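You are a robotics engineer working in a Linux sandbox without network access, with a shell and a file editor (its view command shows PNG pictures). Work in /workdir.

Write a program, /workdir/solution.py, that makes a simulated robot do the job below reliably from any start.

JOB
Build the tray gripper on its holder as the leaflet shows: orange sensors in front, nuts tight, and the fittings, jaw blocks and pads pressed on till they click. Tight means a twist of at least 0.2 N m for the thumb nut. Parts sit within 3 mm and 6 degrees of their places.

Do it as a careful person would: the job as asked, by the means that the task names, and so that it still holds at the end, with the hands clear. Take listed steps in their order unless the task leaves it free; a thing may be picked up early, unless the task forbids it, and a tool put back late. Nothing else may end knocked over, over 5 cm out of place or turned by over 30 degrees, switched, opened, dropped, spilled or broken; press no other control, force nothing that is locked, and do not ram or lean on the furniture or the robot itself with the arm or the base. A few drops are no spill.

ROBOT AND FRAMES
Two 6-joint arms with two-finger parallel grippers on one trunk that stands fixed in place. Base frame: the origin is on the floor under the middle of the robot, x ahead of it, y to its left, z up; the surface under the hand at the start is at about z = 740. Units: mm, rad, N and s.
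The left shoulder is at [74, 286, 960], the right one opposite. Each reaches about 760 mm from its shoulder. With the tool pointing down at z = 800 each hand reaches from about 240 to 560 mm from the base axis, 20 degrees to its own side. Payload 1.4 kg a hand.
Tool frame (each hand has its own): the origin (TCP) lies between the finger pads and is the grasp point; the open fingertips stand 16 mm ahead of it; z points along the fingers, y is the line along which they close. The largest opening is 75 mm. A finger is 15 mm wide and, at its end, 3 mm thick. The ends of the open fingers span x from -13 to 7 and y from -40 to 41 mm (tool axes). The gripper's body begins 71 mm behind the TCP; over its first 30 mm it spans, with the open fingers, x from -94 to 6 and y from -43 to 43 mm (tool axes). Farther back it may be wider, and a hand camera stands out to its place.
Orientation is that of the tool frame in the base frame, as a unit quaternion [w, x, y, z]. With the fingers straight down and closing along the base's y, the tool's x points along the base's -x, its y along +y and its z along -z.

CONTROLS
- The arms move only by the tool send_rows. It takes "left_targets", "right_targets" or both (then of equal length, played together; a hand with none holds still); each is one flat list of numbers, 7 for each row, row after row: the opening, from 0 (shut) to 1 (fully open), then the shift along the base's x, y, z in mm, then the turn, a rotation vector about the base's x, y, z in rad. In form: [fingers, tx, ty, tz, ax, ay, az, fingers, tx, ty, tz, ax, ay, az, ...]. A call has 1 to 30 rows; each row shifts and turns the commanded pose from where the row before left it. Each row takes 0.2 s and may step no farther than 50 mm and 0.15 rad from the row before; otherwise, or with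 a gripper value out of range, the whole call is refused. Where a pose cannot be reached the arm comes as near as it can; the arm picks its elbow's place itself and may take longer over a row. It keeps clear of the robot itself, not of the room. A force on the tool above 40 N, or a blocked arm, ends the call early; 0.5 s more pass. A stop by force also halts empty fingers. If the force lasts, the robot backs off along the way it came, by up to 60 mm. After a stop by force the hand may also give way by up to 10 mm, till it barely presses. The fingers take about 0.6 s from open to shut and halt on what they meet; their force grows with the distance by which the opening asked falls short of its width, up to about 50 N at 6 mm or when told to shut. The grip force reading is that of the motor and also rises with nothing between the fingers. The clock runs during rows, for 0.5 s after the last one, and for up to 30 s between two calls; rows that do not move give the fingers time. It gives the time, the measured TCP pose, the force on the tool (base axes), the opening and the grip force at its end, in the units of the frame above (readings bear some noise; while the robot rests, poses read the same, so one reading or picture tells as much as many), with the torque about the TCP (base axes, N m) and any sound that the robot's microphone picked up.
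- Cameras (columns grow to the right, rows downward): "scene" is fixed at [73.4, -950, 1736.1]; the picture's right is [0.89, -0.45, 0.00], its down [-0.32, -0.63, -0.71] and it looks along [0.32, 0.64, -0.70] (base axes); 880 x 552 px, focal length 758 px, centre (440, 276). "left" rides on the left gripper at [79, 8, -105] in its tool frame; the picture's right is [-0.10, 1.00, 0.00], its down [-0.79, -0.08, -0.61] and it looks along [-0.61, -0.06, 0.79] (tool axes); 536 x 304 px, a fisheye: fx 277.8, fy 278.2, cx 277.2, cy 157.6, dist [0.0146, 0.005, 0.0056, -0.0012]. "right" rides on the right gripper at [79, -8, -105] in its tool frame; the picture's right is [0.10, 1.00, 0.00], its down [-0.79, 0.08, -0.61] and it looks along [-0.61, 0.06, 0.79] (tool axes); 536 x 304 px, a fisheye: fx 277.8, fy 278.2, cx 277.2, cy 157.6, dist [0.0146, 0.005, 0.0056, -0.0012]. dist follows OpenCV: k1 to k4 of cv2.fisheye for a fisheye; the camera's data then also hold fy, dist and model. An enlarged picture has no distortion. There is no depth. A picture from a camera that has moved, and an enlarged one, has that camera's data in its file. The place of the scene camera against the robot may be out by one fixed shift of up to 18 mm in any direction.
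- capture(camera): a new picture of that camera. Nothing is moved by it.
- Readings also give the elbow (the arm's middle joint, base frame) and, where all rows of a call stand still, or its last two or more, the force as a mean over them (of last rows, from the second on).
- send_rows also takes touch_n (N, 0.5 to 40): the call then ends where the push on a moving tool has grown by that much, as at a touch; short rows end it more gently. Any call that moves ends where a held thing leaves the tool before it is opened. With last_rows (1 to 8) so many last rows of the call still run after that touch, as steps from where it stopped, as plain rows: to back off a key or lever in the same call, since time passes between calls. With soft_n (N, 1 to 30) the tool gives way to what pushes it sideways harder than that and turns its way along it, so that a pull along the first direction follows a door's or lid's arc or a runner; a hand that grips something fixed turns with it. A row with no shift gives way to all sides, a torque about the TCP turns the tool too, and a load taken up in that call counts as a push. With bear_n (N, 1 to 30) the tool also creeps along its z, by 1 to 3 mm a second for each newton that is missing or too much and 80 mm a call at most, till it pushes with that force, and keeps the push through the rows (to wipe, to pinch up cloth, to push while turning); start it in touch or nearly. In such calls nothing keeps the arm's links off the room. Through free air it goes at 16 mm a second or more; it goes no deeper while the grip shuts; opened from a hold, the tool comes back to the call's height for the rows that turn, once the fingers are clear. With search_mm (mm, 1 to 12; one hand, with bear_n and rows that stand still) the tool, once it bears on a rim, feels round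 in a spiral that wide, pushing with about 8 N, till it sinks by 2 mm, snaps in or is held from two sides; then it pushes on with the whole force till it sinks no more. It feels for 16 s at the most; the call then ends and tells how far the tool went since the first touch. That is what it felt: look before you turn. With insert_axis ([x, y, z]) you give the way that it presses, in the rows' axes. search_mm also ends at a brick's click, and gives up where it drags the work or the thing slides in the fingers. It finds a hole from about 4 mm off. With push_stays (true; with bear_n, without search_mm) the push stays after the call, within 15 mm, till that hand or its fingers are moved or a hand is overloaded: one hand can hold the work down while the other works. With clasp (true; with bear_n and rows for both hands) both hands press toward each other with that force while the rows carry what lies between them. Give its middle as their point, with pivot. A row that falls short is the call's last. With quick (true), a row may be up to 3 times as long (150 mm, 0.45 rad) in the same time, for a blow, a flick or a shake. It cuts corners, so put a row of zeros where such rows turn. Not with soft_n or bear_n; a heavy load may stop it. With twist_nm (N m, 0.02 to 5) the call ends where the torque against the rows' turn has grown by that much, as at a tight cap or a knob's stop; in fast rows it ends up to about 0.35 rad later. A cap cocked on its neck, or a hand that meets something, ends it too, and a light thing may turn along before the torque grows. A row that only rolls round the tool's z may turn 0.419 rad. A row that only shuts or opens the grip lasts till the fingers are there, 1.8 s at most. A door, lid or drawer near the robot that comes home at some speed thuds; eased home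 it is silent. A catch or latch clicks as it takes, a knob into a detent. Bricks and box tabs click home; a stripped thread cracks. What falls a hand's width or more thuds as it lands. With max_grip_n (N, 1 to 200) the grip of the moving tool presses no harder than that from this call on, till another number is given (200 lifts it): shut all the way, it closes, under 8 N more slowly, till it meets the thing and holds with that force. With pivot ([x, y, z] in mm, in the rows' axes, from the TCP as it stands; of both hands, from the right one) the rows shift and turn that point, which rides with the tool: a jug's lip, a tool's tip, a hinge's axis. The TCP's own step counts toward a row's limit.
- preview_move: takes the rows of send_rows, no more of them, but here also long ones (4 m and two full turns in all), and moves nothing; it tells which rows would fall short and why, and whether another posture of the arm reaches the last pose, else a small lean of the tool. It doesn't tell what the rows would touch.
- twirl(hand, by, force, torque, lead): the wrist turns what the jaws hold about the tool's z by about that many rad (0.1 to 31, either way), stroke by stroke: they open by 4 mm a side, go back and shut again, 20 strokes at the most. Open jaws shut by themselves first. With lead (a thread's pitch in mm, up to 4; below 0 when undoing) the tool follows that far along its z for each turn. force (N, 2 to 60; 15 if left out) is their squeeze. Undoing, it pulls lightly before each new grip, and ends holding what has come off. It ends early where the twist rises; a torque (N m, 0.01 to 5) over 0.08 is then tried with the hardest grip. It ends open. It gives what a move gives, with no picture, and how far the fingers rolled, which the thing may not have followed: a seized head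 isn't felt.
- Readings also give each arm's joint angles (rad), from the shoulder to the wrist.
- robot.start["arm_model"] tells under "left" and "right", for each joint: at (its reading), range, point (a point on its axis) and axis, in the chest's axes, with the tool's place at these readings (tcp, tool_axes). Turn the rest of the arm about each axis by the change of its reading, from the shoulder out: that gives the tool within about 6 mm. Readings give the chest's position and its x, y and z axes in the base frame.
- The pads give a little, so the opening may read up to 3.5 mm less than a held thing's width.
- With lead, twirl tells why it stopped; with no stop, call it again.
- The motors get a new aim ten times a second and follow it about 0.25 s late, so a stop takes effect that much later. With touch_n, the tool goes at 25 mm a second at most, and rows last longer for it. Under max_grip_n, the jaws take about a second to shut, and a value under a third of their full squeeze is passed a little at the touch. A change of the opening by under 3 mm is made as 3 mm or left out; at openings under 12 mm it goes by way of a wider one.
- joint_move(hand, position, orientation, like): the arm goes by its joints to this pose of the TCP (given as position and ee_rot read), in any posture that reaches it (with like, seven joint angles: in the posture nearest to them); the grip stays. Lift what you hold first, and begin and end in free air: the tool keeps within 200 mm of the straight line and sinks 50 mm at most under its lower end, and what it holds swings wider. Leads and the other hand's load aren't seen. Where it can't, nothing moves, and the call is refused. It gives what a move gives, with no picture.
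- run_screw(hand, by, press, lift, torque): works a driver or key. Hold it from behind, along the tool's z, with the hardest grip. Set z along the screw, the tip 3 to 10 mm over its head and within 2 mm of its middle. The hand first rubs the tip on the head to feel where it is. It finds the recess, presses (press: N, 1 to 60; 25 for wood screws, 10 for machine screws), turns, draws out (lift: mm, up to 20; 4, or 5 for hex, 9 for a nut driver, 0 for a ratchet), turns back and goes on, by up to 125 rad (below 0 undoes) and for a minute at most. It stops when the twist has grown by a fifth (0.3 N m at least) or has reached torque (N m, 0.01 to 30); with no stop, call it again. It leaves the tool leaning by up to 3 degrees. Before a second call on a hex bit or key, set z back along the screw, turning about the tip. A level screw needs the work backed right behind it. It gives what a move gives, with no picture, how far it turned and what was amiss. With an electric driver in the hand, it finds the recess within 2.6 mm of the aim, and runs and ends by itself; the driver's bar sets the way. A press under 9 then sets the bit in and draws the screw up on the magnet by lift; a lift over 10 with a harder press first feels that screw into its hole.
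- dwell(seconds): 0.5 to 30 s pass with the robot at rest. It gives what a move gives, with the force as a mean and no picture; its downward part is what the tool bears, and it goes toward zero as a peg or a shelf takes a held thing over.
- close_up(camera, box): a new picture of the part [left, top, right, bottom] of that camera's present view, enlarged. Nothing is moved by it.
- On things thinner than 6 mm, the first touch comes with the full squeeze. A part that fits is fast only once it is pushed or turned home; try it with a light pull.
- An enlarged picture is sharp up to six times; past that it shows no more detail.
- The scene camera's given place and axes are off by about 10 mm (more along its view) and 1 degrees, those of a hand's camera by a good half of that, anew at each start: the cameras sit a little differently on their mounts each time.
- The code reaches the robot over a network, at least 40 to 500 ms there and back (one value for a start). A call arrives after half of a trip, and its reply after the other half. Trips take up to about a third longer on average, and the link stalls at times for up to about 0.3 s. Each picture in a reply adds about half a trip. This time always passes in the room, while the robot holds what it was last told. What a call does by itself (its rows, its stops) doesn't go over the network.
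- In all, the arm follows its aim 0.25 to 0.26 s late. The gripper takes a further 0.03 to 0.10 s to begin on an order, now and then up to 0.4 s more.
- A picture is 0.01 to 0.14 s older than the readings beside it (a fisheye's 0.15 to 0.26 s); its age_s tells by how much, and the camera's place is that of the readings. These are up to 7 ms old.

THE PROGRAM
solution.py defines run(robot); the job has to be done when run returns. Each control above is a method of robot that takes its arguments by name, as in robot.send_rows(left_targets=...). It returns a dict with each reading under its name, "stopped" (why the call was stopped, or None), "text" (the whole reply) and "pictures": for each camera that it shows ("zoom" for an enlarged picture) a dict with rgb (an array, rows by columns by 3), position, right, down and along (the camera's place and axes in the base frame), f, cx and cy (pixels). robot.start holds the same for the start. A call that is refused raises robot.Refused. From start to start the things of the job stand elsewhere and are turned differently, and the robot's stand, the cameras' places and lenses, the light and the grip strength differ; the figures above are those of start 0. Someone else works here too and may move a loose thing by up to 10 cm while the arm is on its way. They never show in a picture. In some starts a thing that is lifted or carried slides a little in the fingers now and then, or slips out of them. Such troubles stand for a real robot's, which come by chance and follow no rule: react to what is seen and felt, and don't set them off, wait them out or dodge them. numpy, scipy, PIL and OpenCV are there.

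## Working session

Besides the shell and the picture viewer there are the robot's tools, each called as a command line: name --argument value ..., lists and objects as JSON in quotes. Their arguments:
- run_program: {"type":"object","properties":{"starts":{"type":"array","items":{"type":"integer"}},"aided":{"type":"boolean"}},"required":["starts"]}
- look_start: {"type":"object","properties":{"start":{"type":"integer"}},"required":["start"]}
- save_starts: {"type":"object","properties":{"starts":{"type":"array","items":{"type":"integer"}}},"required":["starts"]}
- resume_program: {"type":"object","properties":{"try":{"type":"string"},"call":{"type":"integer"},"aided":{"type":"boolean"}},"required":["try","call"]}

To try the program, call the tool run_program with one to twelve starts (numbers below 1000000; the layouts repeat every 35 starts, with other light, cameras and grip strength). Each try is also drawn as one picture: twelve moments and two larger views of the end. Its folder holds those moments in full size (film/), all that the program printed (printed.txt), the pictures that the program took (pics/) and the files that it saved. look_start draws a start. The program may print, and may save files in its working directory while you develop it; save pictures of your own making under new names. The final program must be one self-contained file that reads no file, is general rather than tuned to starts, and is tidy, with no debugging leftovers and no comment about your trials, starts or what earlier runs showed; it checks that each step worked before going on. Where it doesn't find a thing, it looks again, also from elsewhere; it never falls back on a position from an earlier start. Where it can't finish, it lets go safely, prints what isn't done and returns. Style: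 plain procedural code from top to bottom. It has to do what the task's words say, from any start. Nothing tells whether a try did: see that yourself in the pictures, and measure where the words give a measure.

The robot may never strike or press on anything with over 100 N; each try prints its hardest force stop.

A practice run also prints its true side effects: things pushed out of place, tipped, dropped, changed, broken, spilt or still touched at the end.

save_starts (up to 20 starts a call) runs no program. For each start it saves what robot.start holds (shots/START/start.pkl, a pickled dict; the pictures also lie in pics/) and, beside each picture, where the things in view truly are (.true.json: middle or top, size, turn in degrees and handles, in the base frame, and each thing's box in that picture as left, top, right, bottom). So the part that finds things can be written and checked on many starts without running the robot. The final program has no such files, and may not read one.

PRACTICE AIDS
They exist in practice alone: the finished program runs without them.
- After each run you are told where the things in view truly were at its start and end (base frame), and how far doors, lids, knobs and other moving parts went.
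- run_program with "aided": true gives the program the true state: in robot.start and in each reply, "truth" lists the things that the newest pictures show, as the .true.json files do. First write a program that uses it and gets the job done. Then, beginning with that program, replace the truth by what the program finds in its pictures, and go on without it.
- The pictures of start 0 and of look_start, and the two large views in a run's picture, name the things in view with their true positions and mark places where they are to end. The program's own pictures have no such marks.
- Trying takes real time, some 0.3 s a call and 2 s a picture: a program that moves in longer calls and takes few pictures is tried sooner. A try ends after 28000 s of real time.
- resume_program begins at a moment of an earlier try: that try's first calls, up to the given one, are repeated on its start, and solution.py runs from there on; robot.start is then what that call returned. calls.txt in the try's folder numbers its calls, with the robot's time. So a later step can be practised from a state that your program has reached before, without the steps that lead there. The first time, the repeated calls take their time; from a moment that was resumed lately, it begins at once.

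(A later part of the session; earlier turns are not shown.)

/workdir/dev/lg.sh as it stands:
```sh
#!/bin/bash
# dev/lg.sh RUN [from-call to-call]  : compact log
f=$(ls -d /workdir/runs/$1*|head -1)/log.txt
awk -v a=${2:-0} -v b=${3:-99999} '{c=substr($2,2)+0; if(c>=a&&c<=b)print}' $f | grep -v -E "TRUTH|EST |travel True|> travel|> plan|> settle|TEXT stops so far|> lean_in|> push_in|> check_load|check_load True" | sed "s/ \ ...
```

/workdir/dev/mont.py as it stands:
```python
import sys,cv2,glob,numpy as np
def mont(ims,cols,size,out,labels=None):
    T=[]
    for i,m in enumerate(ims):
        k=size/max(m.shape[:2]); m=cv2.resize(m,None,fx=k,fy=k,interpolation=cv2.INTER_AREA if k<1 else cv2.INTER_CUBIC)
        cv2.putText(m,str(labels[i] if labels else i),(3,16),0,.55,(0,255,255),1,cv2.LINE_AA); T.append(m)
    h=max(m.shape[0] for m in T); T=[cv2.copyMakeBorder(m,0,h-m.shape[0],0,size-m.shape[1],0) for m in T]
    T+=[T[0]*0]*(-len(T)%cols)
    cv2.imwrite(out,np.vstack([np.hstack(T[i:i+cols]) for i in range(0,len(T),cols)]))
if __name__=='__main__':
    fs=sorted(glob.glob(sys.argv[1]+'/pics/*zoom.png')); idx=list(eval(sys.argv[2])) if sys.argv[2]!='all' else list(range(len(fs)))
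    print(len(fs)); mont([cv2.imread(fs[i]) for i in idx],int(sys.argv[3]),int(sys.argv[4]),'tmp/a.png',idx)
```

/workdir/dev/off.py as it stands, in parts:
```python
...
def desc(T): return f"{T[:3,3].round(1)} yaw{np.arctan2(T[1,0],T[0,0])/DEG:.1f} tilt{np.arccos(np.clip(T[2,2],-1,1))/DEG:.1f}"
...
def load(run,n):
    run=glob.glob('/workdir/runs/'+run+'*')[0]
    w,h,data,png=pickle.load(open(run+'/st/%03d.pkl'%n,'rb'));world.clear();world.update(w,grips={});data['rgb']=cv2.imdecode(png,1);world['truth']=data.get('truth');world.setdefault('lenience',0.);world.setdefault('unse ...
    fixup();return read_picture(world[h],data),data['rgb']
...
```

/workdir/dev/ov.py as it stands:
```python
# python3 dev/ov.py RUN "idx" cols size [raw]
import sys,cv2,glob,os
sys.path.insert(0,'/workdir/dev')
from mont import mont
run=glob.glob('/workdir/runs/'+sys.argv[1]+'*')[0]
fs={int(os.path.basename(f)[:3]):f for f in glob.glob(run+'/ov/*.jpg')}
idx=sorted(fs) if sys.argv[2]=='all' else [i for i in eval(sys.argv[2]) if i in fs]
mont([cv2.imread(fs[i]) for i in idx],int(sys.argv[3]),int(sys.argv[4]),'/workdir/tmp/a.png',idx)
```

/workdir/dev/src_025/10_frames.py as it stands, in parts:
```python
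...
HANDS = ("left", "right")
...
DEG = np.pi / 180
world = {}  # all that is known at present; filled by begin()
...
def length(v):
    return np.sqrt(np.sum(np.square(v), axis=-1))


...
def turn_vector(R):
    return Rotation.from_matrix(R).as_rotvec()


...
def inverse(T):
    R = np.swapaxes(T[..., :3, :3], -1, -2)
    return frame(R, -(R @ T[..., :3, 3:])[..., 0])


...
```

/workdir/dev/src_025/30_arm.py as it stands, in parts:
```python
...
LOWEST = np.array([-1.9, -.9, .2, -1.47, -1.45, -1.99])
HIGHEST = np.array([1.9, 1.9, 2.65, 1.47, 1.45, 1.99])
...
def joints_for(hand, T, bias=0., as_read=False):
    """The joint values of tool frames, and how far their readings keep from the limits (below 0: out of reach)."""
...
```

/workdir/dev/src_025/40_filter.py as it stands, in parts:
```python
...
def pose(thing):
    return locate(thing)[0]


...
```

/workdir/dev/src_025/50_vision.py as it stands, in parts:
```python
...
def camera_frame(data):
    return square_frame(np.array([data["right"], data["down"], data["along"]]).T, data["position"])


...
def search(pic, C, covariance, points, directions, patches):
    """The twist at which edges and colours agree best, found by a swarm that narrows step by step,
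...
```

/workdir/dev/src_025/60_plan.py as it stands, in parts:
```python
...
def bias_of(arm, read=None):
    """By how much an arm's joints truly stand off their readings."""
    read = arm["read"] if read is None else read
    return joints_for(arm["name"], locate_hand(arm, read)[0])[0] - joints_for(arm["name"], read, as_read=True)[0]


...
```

View /workdir/tmp/a.png

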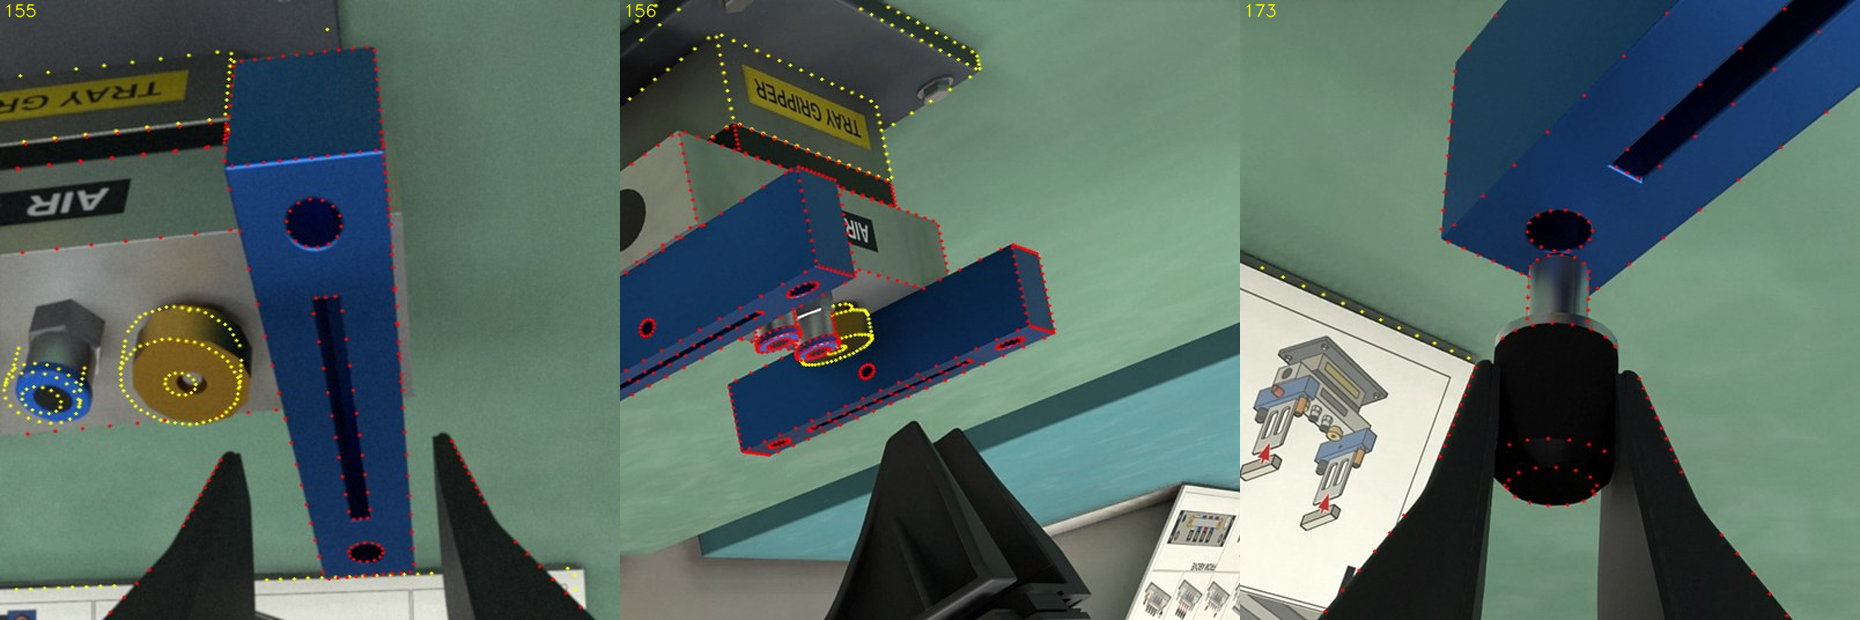

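```bash
cd /workdir; python3 dev/sm.py 025_start19/ | grep ^adapter | sed 's/ sk0,0//g'| cut -c1-1200; grep "< next_leg\|< settle\|< find_fallen True\|> nudge\|touch_n': 14" runs/025_start19/log.txt | awk '{c=substr($2,2)+0; if(c>=105 && c<=243) print}' | cut -c8-210; grep -n "observe(\|try_fit(" src/*.py | cut -c1-190
```

```text
adapter c107 p55: NONE NUDGE FORGET(adapter c117) GO_AND_SEE FOUND NONE NUDGE FORGET(adapter c123) - GO_AND_SEE - - GO_AND_SEE FALLEN NONE NUDGE !travel(c138) NONE NUDGE FORGET(adapter c148) GO_AND_SEE FOUND [r t45s0>t45s0 sl0.5 sk0,-15 LAY] FORGET(adapter c157) FALLEN !take(c158) [r t46s0>t45s0 sl0.5 sk0,-15 LAY] STOP(c167 row 3: the held thing left the tool [reset]) FORGET(adapter c167) !check_load(c167) !take(c167) GO_AND_SEE FOUND [r t45s0>t45s0 LAY] FORGET(adapter c174) - !take(c175) GO_AND_SEE FOUND [r t45s0>t45s0 LAY] [r t45s0>t45s0 LAY] [l t-9s0>t-9s0] L51.2 p38.3 L38.2 p38.2 FEEL p0.2 @[0.4 -0.3 0.1] y-0.0 t0.2  476s
c107   < next_leg None 
c107   > nudge adapter
c115    send_ l n15 o0 [-27.6 -66.5   0. ] {'touch_n': 14} -> t174.3 [687.1, 168.8, 747.1] F [1.3, 0.1, 0.4] T [0.0, -0.01, 0.01] gap 0.0 43.4  
c120   < settle None [664.4 116.7 740.1] yaw-44.5 tilt0.0 mid [664.4 116.7 745.1] n149 e0.99 c0.77 sc0.24
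c120   < next_leg None 
c120   > nudge adapter
c134   < find_fallen True [664.3 116.4 739.8] yaw-44.3 tilt0.2 mid [664.3 116.4 744.8] on None
c134   < next_leg None 
c134   > nudge adapter
c138   < next_leg None 
c138   > nudge adapter
c147    send_ l n15 o0 [-50.9 -50.9   0. ] {'touch_n': 14} -> t281.3 [731.6, 123.7, 801.6] F [-1.3, 1.4, 7.8] T [-0.03, -0.03, 0.0] gap 0.0 42.3 row 11: TOUCH 
c152   < settle None [636.   82.5 740.1] yaw-40.6 tilt0.1 mid [636.   82.5 745.1] n141 e0.96 c0.84 sc0.24
c152   < next_leg tuple [636.  82. 745.] cost33.7 right w52 sl0.5 sk0,-15 t45s0>t45s0 [ 560. -360.  740.] yaw-60.0 tilt0.0
c157    < find_fallen True [639.3  87.  743.4] yaw-40.5 tilt0.6 mid [639.2  87.  748.4] on None
c158   < next_leg tuple [639.  87. 748.] cost19.1 right w52 sl0.5 sk0,-15 t46s0>t45s0 [416. 288. 740.] yaw-20.0 tilt0.0
c170   < settle None [640.5  71.9 740. ] yaw-56.6 tilt0.0 mid [640.4  71.9 745. ] n149 e0.97 c0.92 sc0.29
c170   < next_leg tuple [640.  72. 745.] cost35.9 right w52 sl0 sk0,0 t45s0>t45s0 [ 560. -360.  740.] yaw-60.0 tilt0.0
c178   < settle None [640.9  71.5 740. ] yaw123.5 tilt0.1 mid [640.9  71.5 745. ] n126 e0.75 c0.92 sc0.28
c178   < next_leg tuple [641.  71. 745.] cost37.4 right w52 sl0 sk0,0 t45s0>t45s0 [ 560. -360.  740.] yaw-60.0 tilt0.0
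c195   < next_leg tuple [ 562. -360.  745.] cost22.2 right w52 sl0 sk0,0 t45s0>t45s0 [416. 288. 740.] yaw-20.0 tilt0.0
c210   < next_leg tuple [418. 290. 745.] cost3.7 left w52 sl0 sk0,0 t-9s0>t-9s0 final
c243   < next_leg tuple [419. 420. 760.] cost3.8 left w52 sl0 sk0,0 t-9s0>t-9s0 final
src/50_vision.py:270:def try_fit(pic, thing, at=slice(0), doubt=np.zeros((0, 0))):
src/50_vision.py:281:def observe(pic, thing, doubts=(), at=None, edges=.5):
src/50_vision.py:283:    fit, at, change = try_fit(pic, thing), at or thing["at"], 0.
src/50_vision.py:288:        other = try_fit(pic, thing, at, doubt)
src/50_vision.py:321:            count += observe(pic, thing, doubts, wobble_of(pic["arm"]), .63)
src/80_work.py:7:    if observe(pic, thing, doubts, edges=.5 if thing["on"] else max(.6 - 2 * world["lenience"], .5)):
src/80_work.py:121:    return observe(pic, thing, [] if trusted else slips(arm))
src/80_work.py:308:            seen |= observe(pic, thing, doubts[:1 + (i > 1)], edges=edges)
src/80_work.py:405:    observe(look_at(arm, corners_of(thing), [thing]), thing)
src/80_work.py:423:            observe(look_at(arm, corners_of(pad), [pad]), pad)
```

```bash
cd /workdir; W=150 dev/lg.sh 025_start19 120 178 | grep "adapter\|send\| l n\| r n\|PIC" | grep -v "find_fallen pic" | cut -c1-150 | head -100
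```

```text
c120 PIC 58 l zoom f1301
c120 > next_leg adapter arr
c120 > nudge adapter
c121 l n1 o0 [0. 0. 0.] -> t189.9 [535.8, 129.1, 900.0] F [0.5, -0.3, 0.3] gap 0.0 40.3 
c122 l n18 o0 [170.3 35.3 -143.4] -> t194.2 [706.2, 165.7, 754.3] F [3.5, -1.8, 0.0] gap 0.0 41.4 
c123 PIC 59 l zoom f470
c123 fit adapter n140 e0.20 c0.14 s9.8 r6 [2.6 0.6 2.3] 0.8deg
c123 fit adapter wide n131 e0.20 c0.10 s11.1 r23 [7.5 -2.5 3.5] 5.7deg
c123 fit adapter wide n38 e0.24 c0.18 s12.6 r40 [4.5 4.6 4. ] 25.6deg
c123 > forget adapter
c124 l n15 o75 [-175. 49.2 140.8] -> t204.7 [530.0, 213.3, 896.1] F [-0.9, 0.4, 0.6] gap 74.9 0.1 
c125 PIC 60 l fish
c126 PIC 61 l zoom f1094
c127 PIC 62 l zoom f1072
c128 PIC 63 l zoom f1048
c129 l n10 o75 [102.6 -178.1 -25.3] -> t231.1 [633.1, 34.6, 874.6] F [-0.9, -0.3, -0.7] gap 74.9 0.0 
c130 l n3 o75 [-7.9 1.4 -14.6] -> t232.3 [627.0, 36.4, 859.1] F [-0.2, 0.5, -0.2] gap 74.9 0.1 
c131 PIC 64 l fish
c132 PIC 65 l zoom f931
c133 PIC 66 l zoom f652
c134 PIC 67 l zoom f1030
c134 > next_leg adapter arr
c134 > nudge adapter
c135 l n1 o0 [0. 0. 0.] -> t256.0 [627.0, 37.2, 858.1] F [0.5, 0.1, 0.2] gap 0.0 42.6 
c136 l n23 o0 [79. 128.3 -100.9] -> t261.2 [701.2, 164.7, 752.1] F [2.9, 0.3, -1.0] gap 0.0 43.3 
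c137 l n2 o0 [-4.8 -0.8 -5.1] -> t262.2 [700.2, 164.0, 752.2] F [-1.0, 0.9, 0.5] gap 0.0 43.4 
c138 l n3 o0 [5.5 0.5 4.5] -> t263.4 [708.0, 164.2, 762.2] F [-0.5, 0.5, 0.5] gap 0.0 42.6 
c138 > next_leg adapter arr
c138 > nudge adapter
c139 l n3 o0 [-2.2 1.3 -5.9] -> t270.6 [704.2, 165.8, 751.7] F [0.9, 0.3, 0.3] gap 0.0 43.0 
c140 PIC 68 l zoom f487
c140 fit adapter n138 e0.32 c0.50 s5.2 r7 [1.1 -3. 0.5] 0.6deg
c140 fit adapter wide n136 e0.96 c0.43 s3.0 r23 [6.5 -2.7 -0.2] 1.4deg
c141 l n2 o0 [10.6 -3.2 -6.4] -> t272.1 [706.0, 164.1, 734.1] F [1.1, 0.1, -0.7] gap 0.0 42.5 
c142 l n2 o0 [6.6 -2.2 11.3] -> t273.2 [725.7, 160.5, 762.3] F [-1.0, 0.0, 0.9] gap 0.0 43.0 
c143 l n8 o0 [0. 0. -14.] {'touch_n': 3} -> t275.4 [717.5, 162.3, 739.3] F [1.8, -0.1, -1.4] gap 0.0 42.6 
c144 l n2 o0 [-8.2 1.8 -9. ] -> t276.4 [720.2, 161.8, 738.4] F [-3.3, 0.4, 1.0] gap 0.0 42.6 
c145 l n2 o0 [-7.8 0.5 3.4] -> t277.6 [715.5, 160.7, 748.2] F [1.7, 0.0, 3.5] gap 0.0 42.6 
c146 l n2 o0 [-3.2 2.4 -6.9] -> t278.6 [693.6, 166.0, 719.9] F [0.6, -0.6, -0.7] gap 0.0 42.5 
c147 l n15 o0 [-50.9 -50.9 0. ] {'touch_n': 14} -> t281.3 [731.6, 123.7, 801.6] F [-1.3, 1.4, 7.8] gap 0.0 42.3 row 11: TOUCH 
c148 l n3 o0 [2.8 2.8 15.1] -> t282.4 [717.5, 128.7, 789.5] F [-1.5, 0.9, -0.5] gap 0.0 42.8 
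c148 > forget adapter
c149 l n19 o75 [-221.3 -45.7 61.8] -> t287.1 [499.4, 84.3, 855.1] F [-0.3, 0.4, 0.4] gap 74.9 0.1 
c150 l n3 o75 [-3.9 -2. -4.5] -> t288.4 [494.8, 82.9, 848.9] F [0.8, 0.2, -0.7] gap 74.9 0.0 
c151 PIC 69 l fish
c152 PIC 70 l zoom f1179
c152 > next_leg adapter arr
c152 > take adapter leg
c153 l n15 o75 [-220.3 298.9 162.8] -> t293.8 [273.6, 382.1, 1012.4] F [-0.1, 0.5, 0.6] gap 74.9 0.1 
c154 r n20 o75 [301.9 470.2 -212.8] -> t298.4 [602.7, 66.8, 805.9] F [-2.1, -1.3, 0.2] gap 74.9 0.0 
c155 PIC 71 r zoom f972
c155 fit adapter n149 e0.99 c0.46 s1.0 r11 [-0.4 -0.9 -0.8] 0.3deg
c156 r n6 o75 [20.6 15.8 -30.9] -> t300.5 [620.7, 81.9, 773.9] F [-2.7, -2.7, 0.2] gap 74.9 0.0 
c157 PIC 72 r zoom f792
c157 fit adapter n149 e0.61 c0.60 s22.1 r7 [1.1 2.1 3.5] 0.8deg
c157 fit adapter wide n149 e0.38 c0.39 s7.4 r38 [6.8 6.4 1.2] 4.8deg
c157 fit adapter wide n149 e0.43 c0.42 s5.6 r73 [4.6 5.3 1.9] 4.2deg
c157 > forget adapter
c158 r n5 o75 [-24.6 -17. 29.1] -> t309.2 [596.5, 65.1, 802.5] F [3.1, 1.3, -0.9] gap 74.9 0.0 
c158 > next_leg adapter arr
c158 > take adapter leg
c159 r n6 o75 [-12.9 -17.3 3.6] -> t311.6 [583.7, 47.1, 803.8] F [0.9, 1.0, -0.5] gap 74.9 0.0 
c160 PIC 73 r zoom f996
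c160 fit adapter n149 e0.99 c0.20 s32.5 r8 [-3.4 -4.9 -3.7] 0.7deg
c160 fit adapter wide n149 e0.99 c0.21 s7.6 r33 [-3.5 -5. -3.7] 0.7deg
c161 r n2 o75 [1.7 -0.9 -6.7] -> t312.9 [585.2, 46.3, 800.6] F [0.3, -0.2, -0.5] gap 74.9 0.0 
c162 r n5 o75 [19.1 12.7 -26. ] -> t314.5 [605.6, 59.7, 774.9] F [-1.3, -1.1, 0.2] gap 74.9 0.2 
c163 PIC 74 r zoom f1009
c163 fit adapter n135 e0.96 c1.00 s1.6 r8 [-0.5 -0.6 -1. ] 0.2deg
c164 r n2 o75 [-0.3 0. -1.4] -> t315.8 [604.8, 59.8, 773.8] F [-0.1, -0.2, 1.0] gap 74.9 0.1 
c165 r n2 o75 [0.3 -0.2 -0.9] -> t316.8 [605.5, 60.1, 773.1] F [-1.5, -0.5, 0.0] gap 74.9 0.0 
c166 r n1 o0 [0. 0. 0.] -> t318.2 [605.9, 60.5, 773.4] F [-1.8, -0.4, 1.1] gap 51.2 56.2 
c167 r n3 o0 [0.1 -0.4 30. ] -> t319.8 [602.9, 58.9, 800.8] F [-1.2, -1.2, -0.8] gap 0.0 33.9 row 3: the held thing left the tool [reset] 
c167 > forget adapter
c168 r n18 o75 [-87.8 30. 114.5] -> t324.3 [514.4, 88.4, 913.2] F [0.0, 0.1, -0.7] gap 74.9 0.1 
c169 PIC 75 r fish
c170 PIC 76 r zoom f1030
c170 > next_leg adapter arr
c170 > take adapter leg
c171 r n18 o62 [87.8 -29.8 -111.4] -> t330.0 [602.0, 58.4, 804.3] F [-1.2, -1.9, -0.3] gap 62.0 0.0 
c172 PIC 77 r zoom f980
c172 fit adapter n128 e1.00 c0.37 s2.0 r10 [1. -0.9 0.3] 0.1deg
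c173 r n6 o62 [25.5 14.1 -29.4] -> t332.1 [629.2, 72.8, 776.5] F [-3.1, -2.2, 0.5] gap 62.0 0.1 
c174 PIC 78 r zoom f789
c174 fit adapter n128 e0.20 c0.82 s19.6 r8 [-0.1 3. 2.3] 0.6deg
c174 fit adapter wide n25 e0.76 c1.00 s3.3 r42 [4. -4.1 0.5] 5.0deg
c174 fit adapter wide n128 e0.42 c0.73 s3.2 r77 [1.6 0.5 5.2] 2.6deg
c174 > forget adapter
c175 r n5 o62 [-24.9 -16.6 29. ] -> t340.9 [603.7, 57.1, 803.6] F [0.9, 0.8, -0.5] gap 62.0 0.0 
c176 r n18 o75 [-24.5 -36.2 147.7] -> t345.3 [579.1, 20.1, 949.7] F [0.1, -0.1, -0.4] gap 74.9 0.0 
c177 PIC 79 r fish
c178 PIC 80 r zoom f1102
c178 > next_leg adapter arr
c178 > take adapter leg
```

```bash
cd /workdir/dev; cat off.py | head -40; cat ../src/30_arm.py; cat > t9.py <<'E'
from off import *
for n in (59,68,72,78):
    load('025_start19',n)
    for h in HANDS:
        a=world[h]
        if not a['parked']: print(n,h,joints_for(h,a['read'],as_read=True),bias_of(a).round(3),desc(pose(a)),desc(a['read']))
print(LOWEST,HIGHEST)
E
python3 t9.py; cd ..; python3 dev/ov.py 025_start19 "[59,68,71,72,74,78]" 3 520
```

```text
# offline: load the state saved at a picture.  from off import *; pic,rgb=load('007_start0',14)
import sys,glob,pickle,os,time
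sys.path.insert(0,'/workdir/dev')
import sol
from sol import *
from mont import mont
np.set_printoptions(precision=2,suppress=True,linewidth=200)
def desc(T): return f"{T[:3,3].round(1)} yaw{np.arctan2(T[1,0],T[0,0])/DEG:.1f} tilt{np.arccos(np.clip(T[2,2],-1,1))/DEG:.1f}"
def fixup():
    for h in HANDS:
        if 'mount' not in world[h]: world[h]['mount']=new_errors(np.zeros(6),1e-10*np.eye(6))
def load(run,n):
    run=glob.glob('/workdir/runs/'+run+'*')[0]
    w,h,data,png=pickle.load(open(run+'/st/%03d.pkl'%n,'rb'));world.clear();world.update(w,grips={});data['rgb']=cv2.imdecode(png,1);world['truth']=data.get('truth');world.setdefault('lenience',0.);world.setdefault('unseen',np.ones(len(TABLE_GRID)));[(t.setdefault('last',None),t.setdefault('misses',0)) for t in world['things']];world.setdefault('green',np.ones(len(TABLE_GRID)))
    fixup();return read_picture(world[h],data),data['rgb']
def overlay(pic,rgb,k=1,extra=(),only=None,gain=1.25):
    im=cv2.resize(cv2.convertScaleAbs(np.asarray(rgb)[...,::-1].copy(),alpha=gain),None,fx=k,fy=k,interpolation=cv2.INTER_CUBIC)
    L=[(pic['hand'] if t['kind']=='hand' else SHAPES[t['kind']],relation(t,pic['arm']['camera'])[0],bodies(but=[t]),(0,0,255) if t.get('seen')==world['pictures'] else (0,255,255)) for t in (things()+[pic['arm']] if only is None else only)]
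    for body,C,bl,col in L+[(b,C,[],(255,0,255)) for b,C in extra]:
        p,d,_=in_view(pic,body,C,bl)
        for a in project(pic,apply(C,p)): cv2.circle(im,tuple(int(v) for v in ((a+.5)*k-.5)*16),14+4*k,col,-1,cv2.LINE_AA,4)
    return im
def fd(f): return None if not f else f"n{f['count']} e{f['edges']:.2f} c{f['colours']:.2f} s{f['surprise']:.1f} "+(f"pin{f['pinned']} m{f['merit']:.2f}" if 'merit' in f else '')
def show(ims,cols,size,labels=None): mont(ims,cols,size,'/workdir/tmp/a.png',labels)
def topview(mark=None,tools=(),c=None,r=260,k=1.2):
    c=(middle(mark) if c is None else c)[:2];n=int(2*r*k);im=np.full((n,n,3),(120,150,110),np.uint8);px=lambda p:np.c_[(c[1]-p[:,1]+r)*k,(c[0]-p[:,0]+r)*k].astype(np.int32)
    S=[(apply(pose(t),s),t is mark) for t in things() for s in SHAPES[t['kind']]['solids']]
    for p,m in sorted(S,key=lambda s:s[0][:,2].max()):
        h=cv2.convexHull(px(p));v=int(min(255,60+(p[:,2].max()-TABLE)*1.6));cv2.fillConvexPoly(im,h,(0,0,255) if m else (v,v,v));cv2.polylines(im,[h],True,(0,0,0))
    for T,g in tools:
        for s in hand_shape(g)['solids']: cv2.polylines(im,[cv2.convexHull(px(apply(T,s)))],True,(255,0,0))
    for h in HANDS: cv2.circle(im,tuple(int(v) for v in px(BASE[h][None])[0]),int(490*k),(0,255,255))
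    return im
# ---------------------------------------------------------------------------------- the arms
# Joint values: swing, upper arm from the vertical, elbow bend, wrist pitch, side tilt, roll.

BASE = {"left": np.array([60., 300., 960.]), "right": np.array([60., -300., 960.])}
UPPER_ARM, FOREARM, WRIST_LINK, FOREARM_KINK = 264., 252.3, 74., .2402
WRIST = np.array([-43.7, 0., -166.3])  # in the tool frame
LOWEST = np.array([-1.9, -.9, .2, -1.47, -1.45, -1.99])
HIGHEST = np.array([1.9, 1.9, 2.65, 1.47, 1.45, 1.99])
STIFFNESS = np.array([350, 520, 320, 28, 25, 15]) * 1e3  # N mm per rad

# An idle arm waits here, out of the way, with its camera on the holder.
PARKED = {"left": np.array([.82, -.15, 1.72, 1.28, -.87, 1.2]), "right": np.array([-.82, -.15, 1.72, 1.28, .87, -1.2])}


def mount_of(hand, as_read=False):
    """The frame in which an arm truly stands, or the one that its readings take for granted."""
    return shift(BASE[hand]) if as_read else shift(BASE[hand]) @ twist(world["x"][world[hand]["mount"]])


def joints_for(hand, T, bias=0., as_read=False):
    """The joint values of tool frames, and how far their readings keep from the limits (below 0: out of reach)."""
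    T = inverse(mount_of(hand, as_read)) @ T
    w, z = apply(T, WRIST), T[..., :3, 2]
    swing = np.arctan2(w[..., 1], w[..., 0])
    out = np.stack([np.cos(swing), np.sin(swing), 0 * swing], axis=-1)
    side = np.cross(Z, out)
    lean = (z * side).sum(-1)
    pitch = np.arctan2((z * out).sum(-1), z[..., 2]) % (2 * np.pi)
    r = (w * out).sum(-1) - 20 - WRIST_LINK * np.sin(pitch)
    h = w[..., 2] - WRIST_LINK * np.cos(pitch)
    cosine = (r * r + h * h - UPPER_ARM ** 2 - FOREARM ** 2) / (2 * UPPER_ARM * FOREARM)
    bend = np.arccos(np.clip(cosine, -1, 1))
    upper = np.arctan2(r, h) - np.arctan2(FOREARM * np.sin(bend), UPPER_ARM + FOREARM * np.cos(bend))
    level = side - z * lean[..., None]
    roll = np.arctan2((level * T[..., :3, 0]).sum(-1), (level * T[..., :3, 1]).sum(-1))
    q = np.stack([swing, upper, bend, pitch - upper - bend - FOREARM_KINK, np.arcsin(np.clip(lean, -1, 1)), roll], axis=-1)
    return q, np.minimum(np.minimum(q - bias - LOWEST, HIGHEST - q + bias).min(-1), (511 - np.hypot(r, h)) / 80)


def skeleton(hand, q, as_read=False):
    """The tool frames of joint values, with a point on each joint's axis and the axes."""
    swing, upper, bend, wrist, lean, roll = (q[..., i, None] for i in range(6))
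    out = np.cos(swing) * X + np.sin(swing) * Y
    side = np.cross(Z, out)
    link = [np.sin(a) * out + np.cos(a) * Z for a in (upper, upper + bend, upper + bend + FOREARM_KINK + wrist)]
    shoulder, mount = 20 * out, mount_of(hand, as_read)
    elbow = shoulder + UPPER_ARM * link[0]
    cuff = elbow + FOREARM * link[1]
    centre = cuff + WRIST_LINK * link[2]
    z = np.cos(lean) * link[2] + np.sin(lean) * side
    level = np.cos(lean) * side - np.sin(lean) * link[2]
    y = np.cos(roll) * level + np.sin(roll) * np.cross(z, level)
    R = np.stack([np.cross(y, z), y, z], axis=-1)
    points = np.stack([0 * out, shoulder, elbow, cuff, centre, centre], axis=-2)
    axes = np.stack([Z + 0 * out, side, side, side, np.cross(link[2], side), z], axis=-2)
    return mount @ frame(R, centre - R @ WRIST), apply(mount, points), axes @ mount[:3, :3].T


def gravity_torques(T, points, axes, load):
    """The torque of the links' weight and of the load (kg) on each joint, in N m."""
    masses = (((points[1] + points[2]) / 2, 1.4, 2), ((points[2] + points[3]) / 2, 1., 3), (points[3], .45, 4),
              (points[4], .4, 5), (apply(T, (-40, 0, -100)), .9, 6), (T[:3, 3], load, 6))
    return sum((np.cross(p - points, -Z) * axes).sum(1) * mass * 9.81e-3 * (np.arange(6) < joints) for p, mass, joints in masses)


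59 left (array([-0.14,  1.44,  0.27,  0.51, -0.42,  0.76]), np.float64(-0.007830400124235836)) [ 0.    0.02  0.01 -0.09 -0.02  0.04] [699.8 166.8 769.4] yaw106.2 tilt130.7 [705.2 166.1 754.9] yaw113.0 tilt134.9
68 left (array([-0.14,  1.42,  0.31,  0.48, -0.43,  0.76]), np.float64(0.013539279756430744)) [ 0.    0.02  0.01 -0.09 -0.02  0.04] [698.3 166.4 766.9] yaw105.9 tilt130.5 [702.9 166.2 751.9] yaw113.0 tilt135.0
72 right (array([0.59, 1.38, 0.37, 0.3 , 0.02, 0.01]), np.float64(0.045035859398215194)) [ 0.01  0.02  0.    0.06 -0.01 -0.01] [624.1  73.7 759.1] yaw-145.6 tilt135.1 [621.7  82.2 774.9] yaw-147.2 tilt131.2
78 right (array([0.57, 1.38, 0.36, 0.3 , 0.03, 0.01]), np.float64(0.03913317914373451)) [ 0.01  0.02  0.    0.06 -0.02 -0.01] [631.   65.3 760.4] yaw-146.8 tilt134.9 [629.4  72.6 776.2] yaw-148.5 tilt131.0
[-1.9  -0.9   0.2  -1.47 -1.45 -1.99] [1.9  1.9  2.65 1.47 1.45 1.99]
```

View /workdir/tmp/a.png

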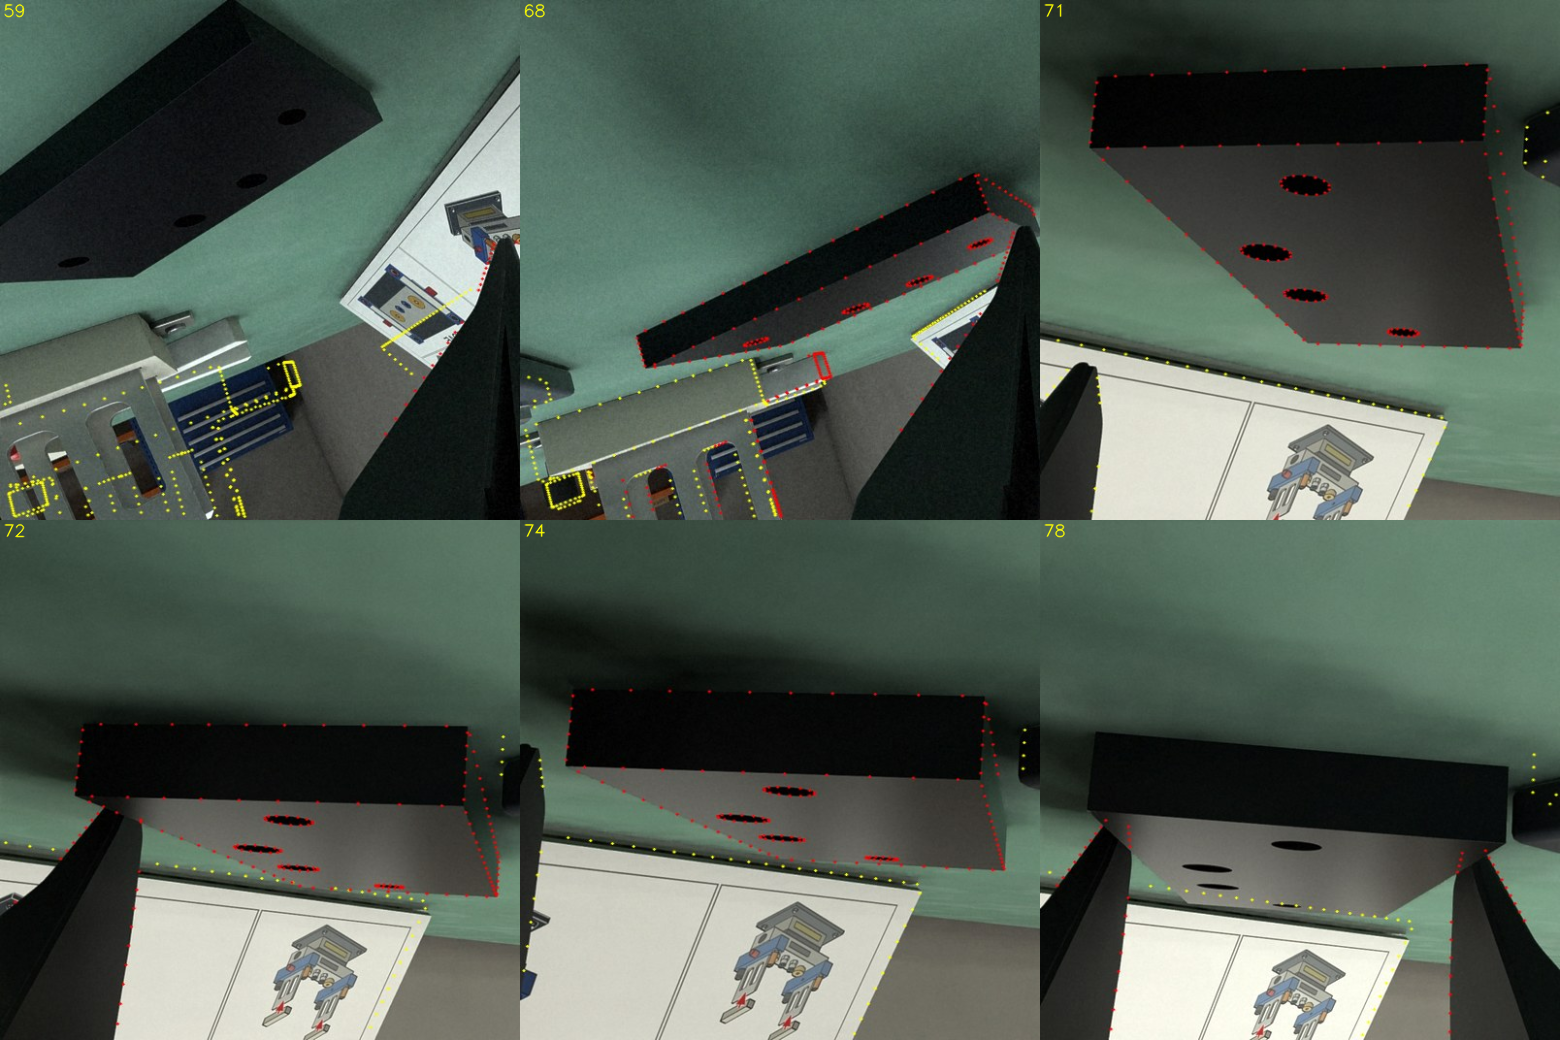

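```bash
cd /workdir/dev; sed -n 24,80p ../src/50_vision.py; cat > t9.py <<'E'
from off import *
import glob
for run in sorted(glob.glob('/workdir/runs/025_*')):
    out=[];ref={}
    for f in sorted(glob.glob(run+'/st/*.pkl')):
        w,h,data,png=pickle.load(open(f,'rb'));a=w[h]
        D=inverse(a['camera']['base'])@inverse(a['read'])@camera_frame(data)
        d,ang=length(D[:3,3]),length(turn_vector(D[:3,:3]))/DEG
        if d>.8 or ang>.4: out.append((f[-7:-4],round(d,1),round(ang,1)))
    print(run[-12:],len(out),[(a,float(b),float(c)) for a,b,c in out][:30])
E
python3 t9.py
```

```text
def lens_of(data):
    lens = {"f": np.array([data["f"], data.get("fy", data["f"])]), "centre": np.array([data["cx"], data["cy"]]) - .5,
            "size": np.array(data["rgb"].shape[1::-1])}
    return {**lens, "dist": np.array(data["dist"])} if data.get("model") == "fisheye" else lens


def camera_frame(data):
    return square_frame(np.array([data["right"], data["down"], data["along"]]).T, data["position"])


def colour_maps(arm, rgb):
    """Which pixels have which colour, judged against the table's green."""
    logs = np.log(cv2.GaussianBlur(rgb, (0, 0), 1.) + 4)
    a, b, level = logs[..., 0] - logs[..., 1], logs[..., 2] - logs[..., 1], logs.mean(2)
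    table = (np.abs(a - arm["green"][0]) < .09) & (np.abs(b - arm["green"][1]) < .09) & (level > 3.4)
    if table.mean() > .08:
        arm["green"] = np.array([np.median(values[table]) for values in (a, b, level)])
    a, b, level = a - arm["green"][0] - .24, b - arm["green"][1] - .14, level - arm["green"][2]
    dull = (np.abs(a) < .3) & (np.abs(b) < .33)
    grey = dull & (a > -.14)
    dark = dull & (level < -.55) & ((a > -.14) | (level < -1.))
    return np.stack([(np.abs(a + .24) < .1) & (np.abs(b + .14) < .14) & ~dark, grey, dark, grey & (level > -.5),
                     (b > .2) & (a < -.1) | (b > .35), (b < -.45) & (a < .45), (b < -.4) & (a > .33),
                     (a > .5) & (b > -.45)], axis=-1).astype(np.float32)


def edge_maps(smooth):
    """How surely an edge runs through each pixel, for eight directions."""
    gx, gy = (cv2.Sobel(smooth, cv2.CV_32F, *order) / 8 for order in ((1, 0), (0, 1)))
    xx, xy, yy = ((p * q).sum(2) for p, q in ((gx, gx), (gx, gy), (gy, gy)))
    noise = float(np.sqrt(np.median((xx + yy)[::4, ::4])))
    across = [np.sqrt(np.abs(xx * c * c + xy * (2 * c * s) + yy * s * s))
              for k in range(8) for c, s in [(float(np.cos(k * np.pi / 8)), float(np.sin(k * np.pi / 8)))]]
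    sure = np.stack([np.maximum(across[k] - 1.5 * across[k - 4] - noise, 0) for k in range(8)], axis=-1)
    return sure / (sure + 2), noise


def coarser(edges, colours):
    """Maps of edges and colours at full size and halved five times."""
    maps = {"edges": [edges], "colours": [colours]}
    for _ in range(5):
        maps["edges"].append(cv2.GaussianBlur(cv2.dilate(maps["edges"][-1], np.ones((3, 3)))[::2, ::2], (3, 3), .7))
        maps["colours"].append(cv2.pyrDown(maps["colours"][-1]))
    return maps


def read_picture(arm, data):
    """Prepares a picture of an arm's camera, and takes over the arm's reading from it."""
    arm["read"] = camera_frame(data) @ inverse(arm["camera"]["base"])
    rgb = np.asarray(data["rgb"], np.float32)
    smooth = cv2.GaussianBlur(16 * np.sqrt(rgb + 4), (0, 0), .8)
    edges, noise = edge_maps(smooth)
    return {**lens_of(data), **coarser(edges, colour_maps(arm, rgb)), "arm": arm, "smooth": smooth, "noise": noise,
            "hand": hand_shape(arm["gap"]), "other hand": hand_shape(other_arm(arm)["gap"])}


def inside(pic, pixels, border=3):
s/025_start1 0 []
/025_start14 0 []
/025_start19 0 []
s/025_start2 0 []
s/025_start6 0 []
s/025_start7 0 []
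```

```bash
cd /workdir/dev; cat > t9.py <<'E'
from off import *
import glob,re
R=[]
for run in sorted(glob.glob('/workdir/runs/02[345]_*')):
    last={}
    for l in open(run+'/log.txt'):
        m=re.search(r'send_ ([lr]) n.*-> t[\d.]+ \[(.*?)\]',l)
        if m: last={m[1]:np.array(eval(m[2]))}
        m=re.search(r'PIC (\d+) ([lr])',l)
        if m and m[2] in last:
            try: w,h,data,png=pickle.load(open(run+'/st/%03d.pkl'%int(m[1]),'rb'))
            except Exception: continue
            q,mg=joints_for(h,w[h]['read'],as_read=True)
            R.append((q[2],length(w[h]['read'][:3,3]-last.pop(m[2])),q[3],run[-11:],int(m[1])))
b=np.array([r[0] for r in R]);d=np.array([r[1] for r in R])
for lo,hi in zip((0,.3,.35,.4,.45,.5,.55,.6,.7,.8,1,1.5),(.3,.35,.4,.45,.5,.55,.6,.7,.8,1,1.5,3)):
    s=d[(b>=lo)&(b<hi)]
    if len(s): print(lo,hi,len(s),np.percentile(s,[50,90,100]).round(2))
print([(round(float(r[0]),2),round(float(r[1]),1),r[3],r[4]) for r in R if r[0]<.55])
E
python3 t9.py
```

```text
0 0.3 26 [0.88 1.6  1.7 ]
0.3 0.35 13 [1.22 1.49 2.07]
0.35 0.4 30 [0.95 1.48 2.95]
0.4 0.45 36 [0.84 1.61 2.69]
0.45 0.5 65 [0.99 1.49 2.01]
0.5 0.55 75 [0.86 1.5  1.99]
0.55 0.6 116 [0.93 1.73 2.47]
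0.6 0.7 253 [0.89 1.5  2.58]
0.7 0.8 291 [0.74 1.45 2.18]
0.8 1 391 [0.8  1.44 2.28]
1 1.5 750 [0.68 1.43 2.48]
1.5 3 747 [0.79 1.4  2.25]
[(0.36, 1.7, '/023_start1', 105), (0.46, 1.6, '/023_start1', 106), (0.33, 1.5, '/023_start1', 107), (0.54, 0.3, '/023_start1', 113), (0.49, 0.3, '/023_start1', 114), (0.21, 0.3, '/023_start1', 135), (0.4, 0.4, '/023_start1', 137), (0.51, 0.3, '/023_start1', 138), (0.48, 0.4, '/023_start1', 139), (0.46, 0.7, '/023_start1', 140), (0.49, 0.2, '/023_start1', 141), (0.43, 0.5, '/023_start1', 144), (0.33, 0.4, '/023_start1', 145), (0.48, 0.5, '/023_start1', 171), (0.5, 1.2, '/023_start1', 177), (0.36, 0.6, '/023_start1', 178), (0.53, 1.1, '/023_start1', 206), (0.5, 1.1, '023_start11', 53), (0.48, 1.4, '023_start11', 64), (0.43, 0.1, '023_start11', 75), (0.48, 0.7, '023_start11', 106), (0.19, 0.3, '023_start11', 113), (0.36, 0.2, '023_start11', 115), (0.43, 0.7, '023_start11', 116), (0.52, 0.9, '023_start11', 127), (0.4, 1.1, '023_start11', 132), (0.28, 1.2, '023_start11', 133), (0.52, 0.6, '023_start11', 171), (0.32, 0.6, '023_start11', 178), (0.51, 0.5, '023_start11', 180), (0.54, 1.2, '023_start11', 192), (0.41, 0.3, '023_start11', 200), (0.42, 1.0, '023_start11', 205), (0.32, 1.0, '023_start11', 206), (0.34, 2.1, '023_start14', 105), (0.33, 1.4, '023_start14', 106), (0.46, 1.3, '023_start14', 114), (0.26, 1.6, '023_start14', 125), (0.47, 1.6, '023_start14', 126), (0.49, 1.5, '023_start14', 127), (0.5, 1.6, '023_start14', 128), (0.52, 1.6, '023_start14', 129), (0.3, 1.6, '023_start14', 137), (0.39, 3.0, '023_start14', 138), (0.41, 2.7, '023_start14', 139), (0.43, 1.9, '023_start14', 140), (0.45, 1.7, '023_start14', 141), (0.43, 0.9, '023_start14', 155), (0.53, 1.4, '023_start14', 185), (0.4, 0.7, '023_start14', 186), (0.49, 0.6, '023_start14',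 201), (0.49, 1.0, '023_start14', 250), (0.47, 1.0, '023_start16', 49), (0.51, 0.8, '023_start16', 51), (0.55, 1.0, '023_start16', 52), (0.52, 1.1, '023_start16', 53), (0.29, 0.9, '023_start16', 85), (0.51, 0.6, '023_start16', 86), (0.51, 1.0, '023_start16', 87), (0.53, 0.9, '023_start16', 88), (0.53, 0.6, '023_start16', 89), (0.55, 1.0, '023_start16', 120), (0.43, 1.7, '023_start16', 126), (0.43, 2.1, '023_start16', 127), (0.54, 2.0, '023_start16', 130), (0.5, 1.5, '023_start16', 131), (0.5, 0.6, '023_start16', 155), (0.47, 0.7, '023_start16', 156), (0.16, 0.9, '023_start16', 171), (0.39, 0.9, '023_start16', 173), (0.37, 1.0, '023_start16', 174), (0.33, 0.3, '023_start19', 45), (0.4, 0.5, '023_start19', 47), (0.39, 0.4, '023_start19', 48), (0.42, 1.1, '023_start19', 50), (0.49, 1.1, '023_start19', 53), (0.31, 1.4, '023_start19', 57), (0.46, 0.3, '023_start19', 62), (0.44, 0.6, '023_start19', 63), (0.48, 1.4, '023_start19', 72), (0.48, 1.0, '023_start19', 79), (0.36, 0.8, '023_start19', 87), (0.48, 0.9, '023_start19', 89), (0.48, 0.9, '023_start19', 90), (0.48, 1.0, '023_start19', 91), (0.39, 0.6, '023_start19', 92), (0.54, 0.5, '023_start19', 93), (0.54, 0.4, '023_start19', 95), (0.52, 1.6, '/024_start0', 45), (0.49, 0.5, '/024_start0', 101), (0.41, 0.4, '024_start14', 33), (0.55, 0.6, '024_start14', 35), (0.54, 0.9, '024_start14', 36), (0.55, 0.7, '024_start14', 40), (0.36, 0.3, '024_start14', 41), (0.43, 1.5, '024_start14', 49), (0.48, 1.3, '024_start14', 57), (0.23, 1.7, '024_start14', 69), (0.13, 0.4, '024_start14', 70), (0.46, 2.0, '024_start14', 71), (0.48, 1.7, '024_start14', 72), (0.49, 1.4, '024_start14', 73), (0.51, 1.5, '024_start14', 74), (0.36, 1.0, '024_start14', 97), (0.54, 1.4, '024_start14', 99), (0.53, 1.1, '024_start14', 100), (0.53, 0.3, '024_start14',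 127), (0.29, 0.4, '024_start14', 183), (0.42, 0.6, '024_start14', 185), (0.4, 0.5, '024_start14', 186), (0.14, 0.8, '024_start14', 214), (0.32, 1.3, '024_start14', 216), (0.12, 0.6, '024_start14', 217), (0.4, 0.4, '024_start14', 218), (0.47, 0.8, '024_start14', 219), (0.4, 0.5, '024_start14', 220), (0.28, 0.6, '024_start16', 66), (0.5, 0.4, '024_start16', 67), (0.53, 0.9, '024_start16', 68), (0.53, 0.7, '024_start16', 69), (0.53, 0.9, '024_start16', 70), (0.4, 1.5, '024_start16', 98), (0.34, 1.2, '024_start16', 99), (0.28, 1.6, '024_start16', 100), (0.21, 0.6, '024_start16', 146), (0.41, 1.2, '024_start16', 148), (0.41, 0.6, '024_start16', 149), (0.54, 0.6, '024_start16', 154), (0.35, 1.2, '024_start16', 162), (0.53, 0.9, '024_start16', 182), (0.11, 0.9, '024_start16', 189), (0.46, 1.0, '024_start16', 191), (0.51, 1.0, '024_start16', 192), (0.53, 0.4, '024_start19', 61), (0.5, 0.2, '024_start19', 62), (0.44, 1.4, '024_start19', 67), (0.48, 1.4, '024_start19', 74), (0.46, 1.4, '024_start19', 82), (0.4, 0.6, '024_start19', 86), (0.5, 1.3, '024_start19', 87), (0.55, 0.7, '024_start19', 89), (0.54, 0.8, '024_start19', 92), (0.53, 1.2, '024_start19', 110), (0.54, 0.8, '024_start19', 111), (0.51, 0.6, '024_start19', 130), (0.42, 0.3, '024_start19', 131), (0.48, 1.0, '024_start19', 141), (0.46, 0.8, '024_start19', 142), (0.54, 1.3, '024_start19', 152), (0.22, 0.3, '024_start19', 193), (0.53, 0.6, '024_start19', 210), (0.39, 1.1, '/024_start4', 43), (0.49, 1.2, '/024_start4', 45), (0.29, 1.2, '/024_start4', 50), (0.49, 1.2, '/024_start4', 52), (0.43, 1.0, '/024_start4', 53), (0.48, 1.2, '/024_start4', 54), (0.43, 1.0, '/024_start4', 55), (0.5, 1.3, '/024_start4', 56), (0.52, 1.1, '/024_start4', 57), (0.5, 1.1, '/024_start4', 123), (0.45, 1.0, '/024_start4', 124), (0.53, 0.2, '/024_start4',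 130), (0.43, 0.3, '/024_start4', 131), (0.36, 0.2, '/024_start4', 172), (0.54, 0.6, '/024_start4', 174), (0.51, 0.2, '/024_start4', 175), (0.54, 0.2, '/024_start4', 176), (0.52, 0.9, '/024_start5', 37), (0.49, 1.3, '/024_start5', 38), (0.18, 1.6, '/024_start5', 46), (0.39, 1.9, '/024_start5', 48), (0.38, 1.4, '/024_start5', 49), (0.54, 1.5, '/024_start5', 50), (0.35, 0.8, '/024_start5', 70), (0.47, 0.6, '/024_start5', 72), (0.5, 0.6, '/024_start5', 73), (0.25, 0.9, '/024_start5', 74), (0.43, 0.6, '/024_start5', 75), (0.45, 0.9, '/024_start5', 76), (0.49, 0.5, '/024_start5', 77), (0.48, 0.8, '/024_start5', 78), (0.38, 1.1, '/024_start5', 86), (0.37, 0.7, '/024_start5', 104), (0.51, 1.0, '/024_start5', 106), (0.49, 0.4, '/024_start5', 107), (0.49, 0.9, '/024_start5', 108), (0.51, 0.6, '/024_start5', 112), (0.45, 1.2, '/024_start5', 118), (0.54, 1.3, '/024_start5', 123), (0.46, 0.6, '/024_start5', 124), (0.27, 0.6, '/024_start5', 139), (0.26, 0.9, '/024_start5', 141), (0.23, 0.4, '/024_start5', 160), (0.48, 0.4, '/024_start5', 162), (0.43, 1.2, '/024_start5', 166), (0.46, 0.2, '/024_start5', 187), (0.39, 0.5, '/024_start5', 188), (0.54, 0.3, '/025_start1', 92), (0.52, 0.8, '/025_start1', 94), (0.42, 0.4, '/025_start1', 204), (0.46, 1.4, '025_start14', 151), (0.55, 1.3, '025_start14', 153), (0.35, 1.4, '025_start14', 170), (0.53, 1.6, '025_start14', 171), (0.53, 1.5, '025_start14', 172), (0.53, 1.7, '025_start14', 174), (0.53, 2.0, '025_start14', 210), (0.46, 1.4, '025_start14', 308), (0.53, 0.2, '025_start19', 50), (0.27, 1.2, '025_start19', 59), (0.31, 1.4, '025_start19', 68), (0.37, 1.4, '025_start19', 72), (0.36, 0.4, '025_start19', 78), (0.38, 1.1, '025_start19', 82), (0.28, 1.2, '025_start19', 83), (0.46, 1.3, '025_start19', 92), (0.49, 1.3, '025_start19', 103), (0.46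, 1.3, '025_start19', 112), (0.37, 0.8, '025_start19', 118), (0.53, 1.2, '025_start19', 119), (0.53, 0.7, '025_start19', 120), (0.52, 0.8, '025_start19', 122), (0.47, 1.1, '025_start19', 165), (0.44, 1.0, '025_start19', 166), (0.4, 0.2, '025_start19', 205), (0.53, 0.3, '025_start19', 207), (0.54, 0.4, '025_start19', 223), (0.46, 0.6, '/025_start2', 42), (0.39, 1.0, '/025_start2', 43), (0.38, 1.4, '/025_start2', 53), (0.5, 1.0, '/025_start2', 70), (0.41, 1.4, '/025_start2', 84), (0.27, 0.2, '/025_start2', 179), (0.42, 1.2, '/025_start2', 198), (0.35, 0.5, '/025_start2', 220), (0.52, 1.8, '/025_start6', 49), (0.54, 1.0, '/025_start6', 136), (0.5, 0.9, '/025_start6', 137), (0.43, 0.7, '/025_start6', 183), (0.52, 0.2, '/025_start7', 43), (0.53, 0.8, '/025_start7', 69), (0.45, 0.4, '/025_start7', 221), (0.48, 0.5, '/025_start7', 239), (0.48, 0.6, '/025_start7', 255)]
```

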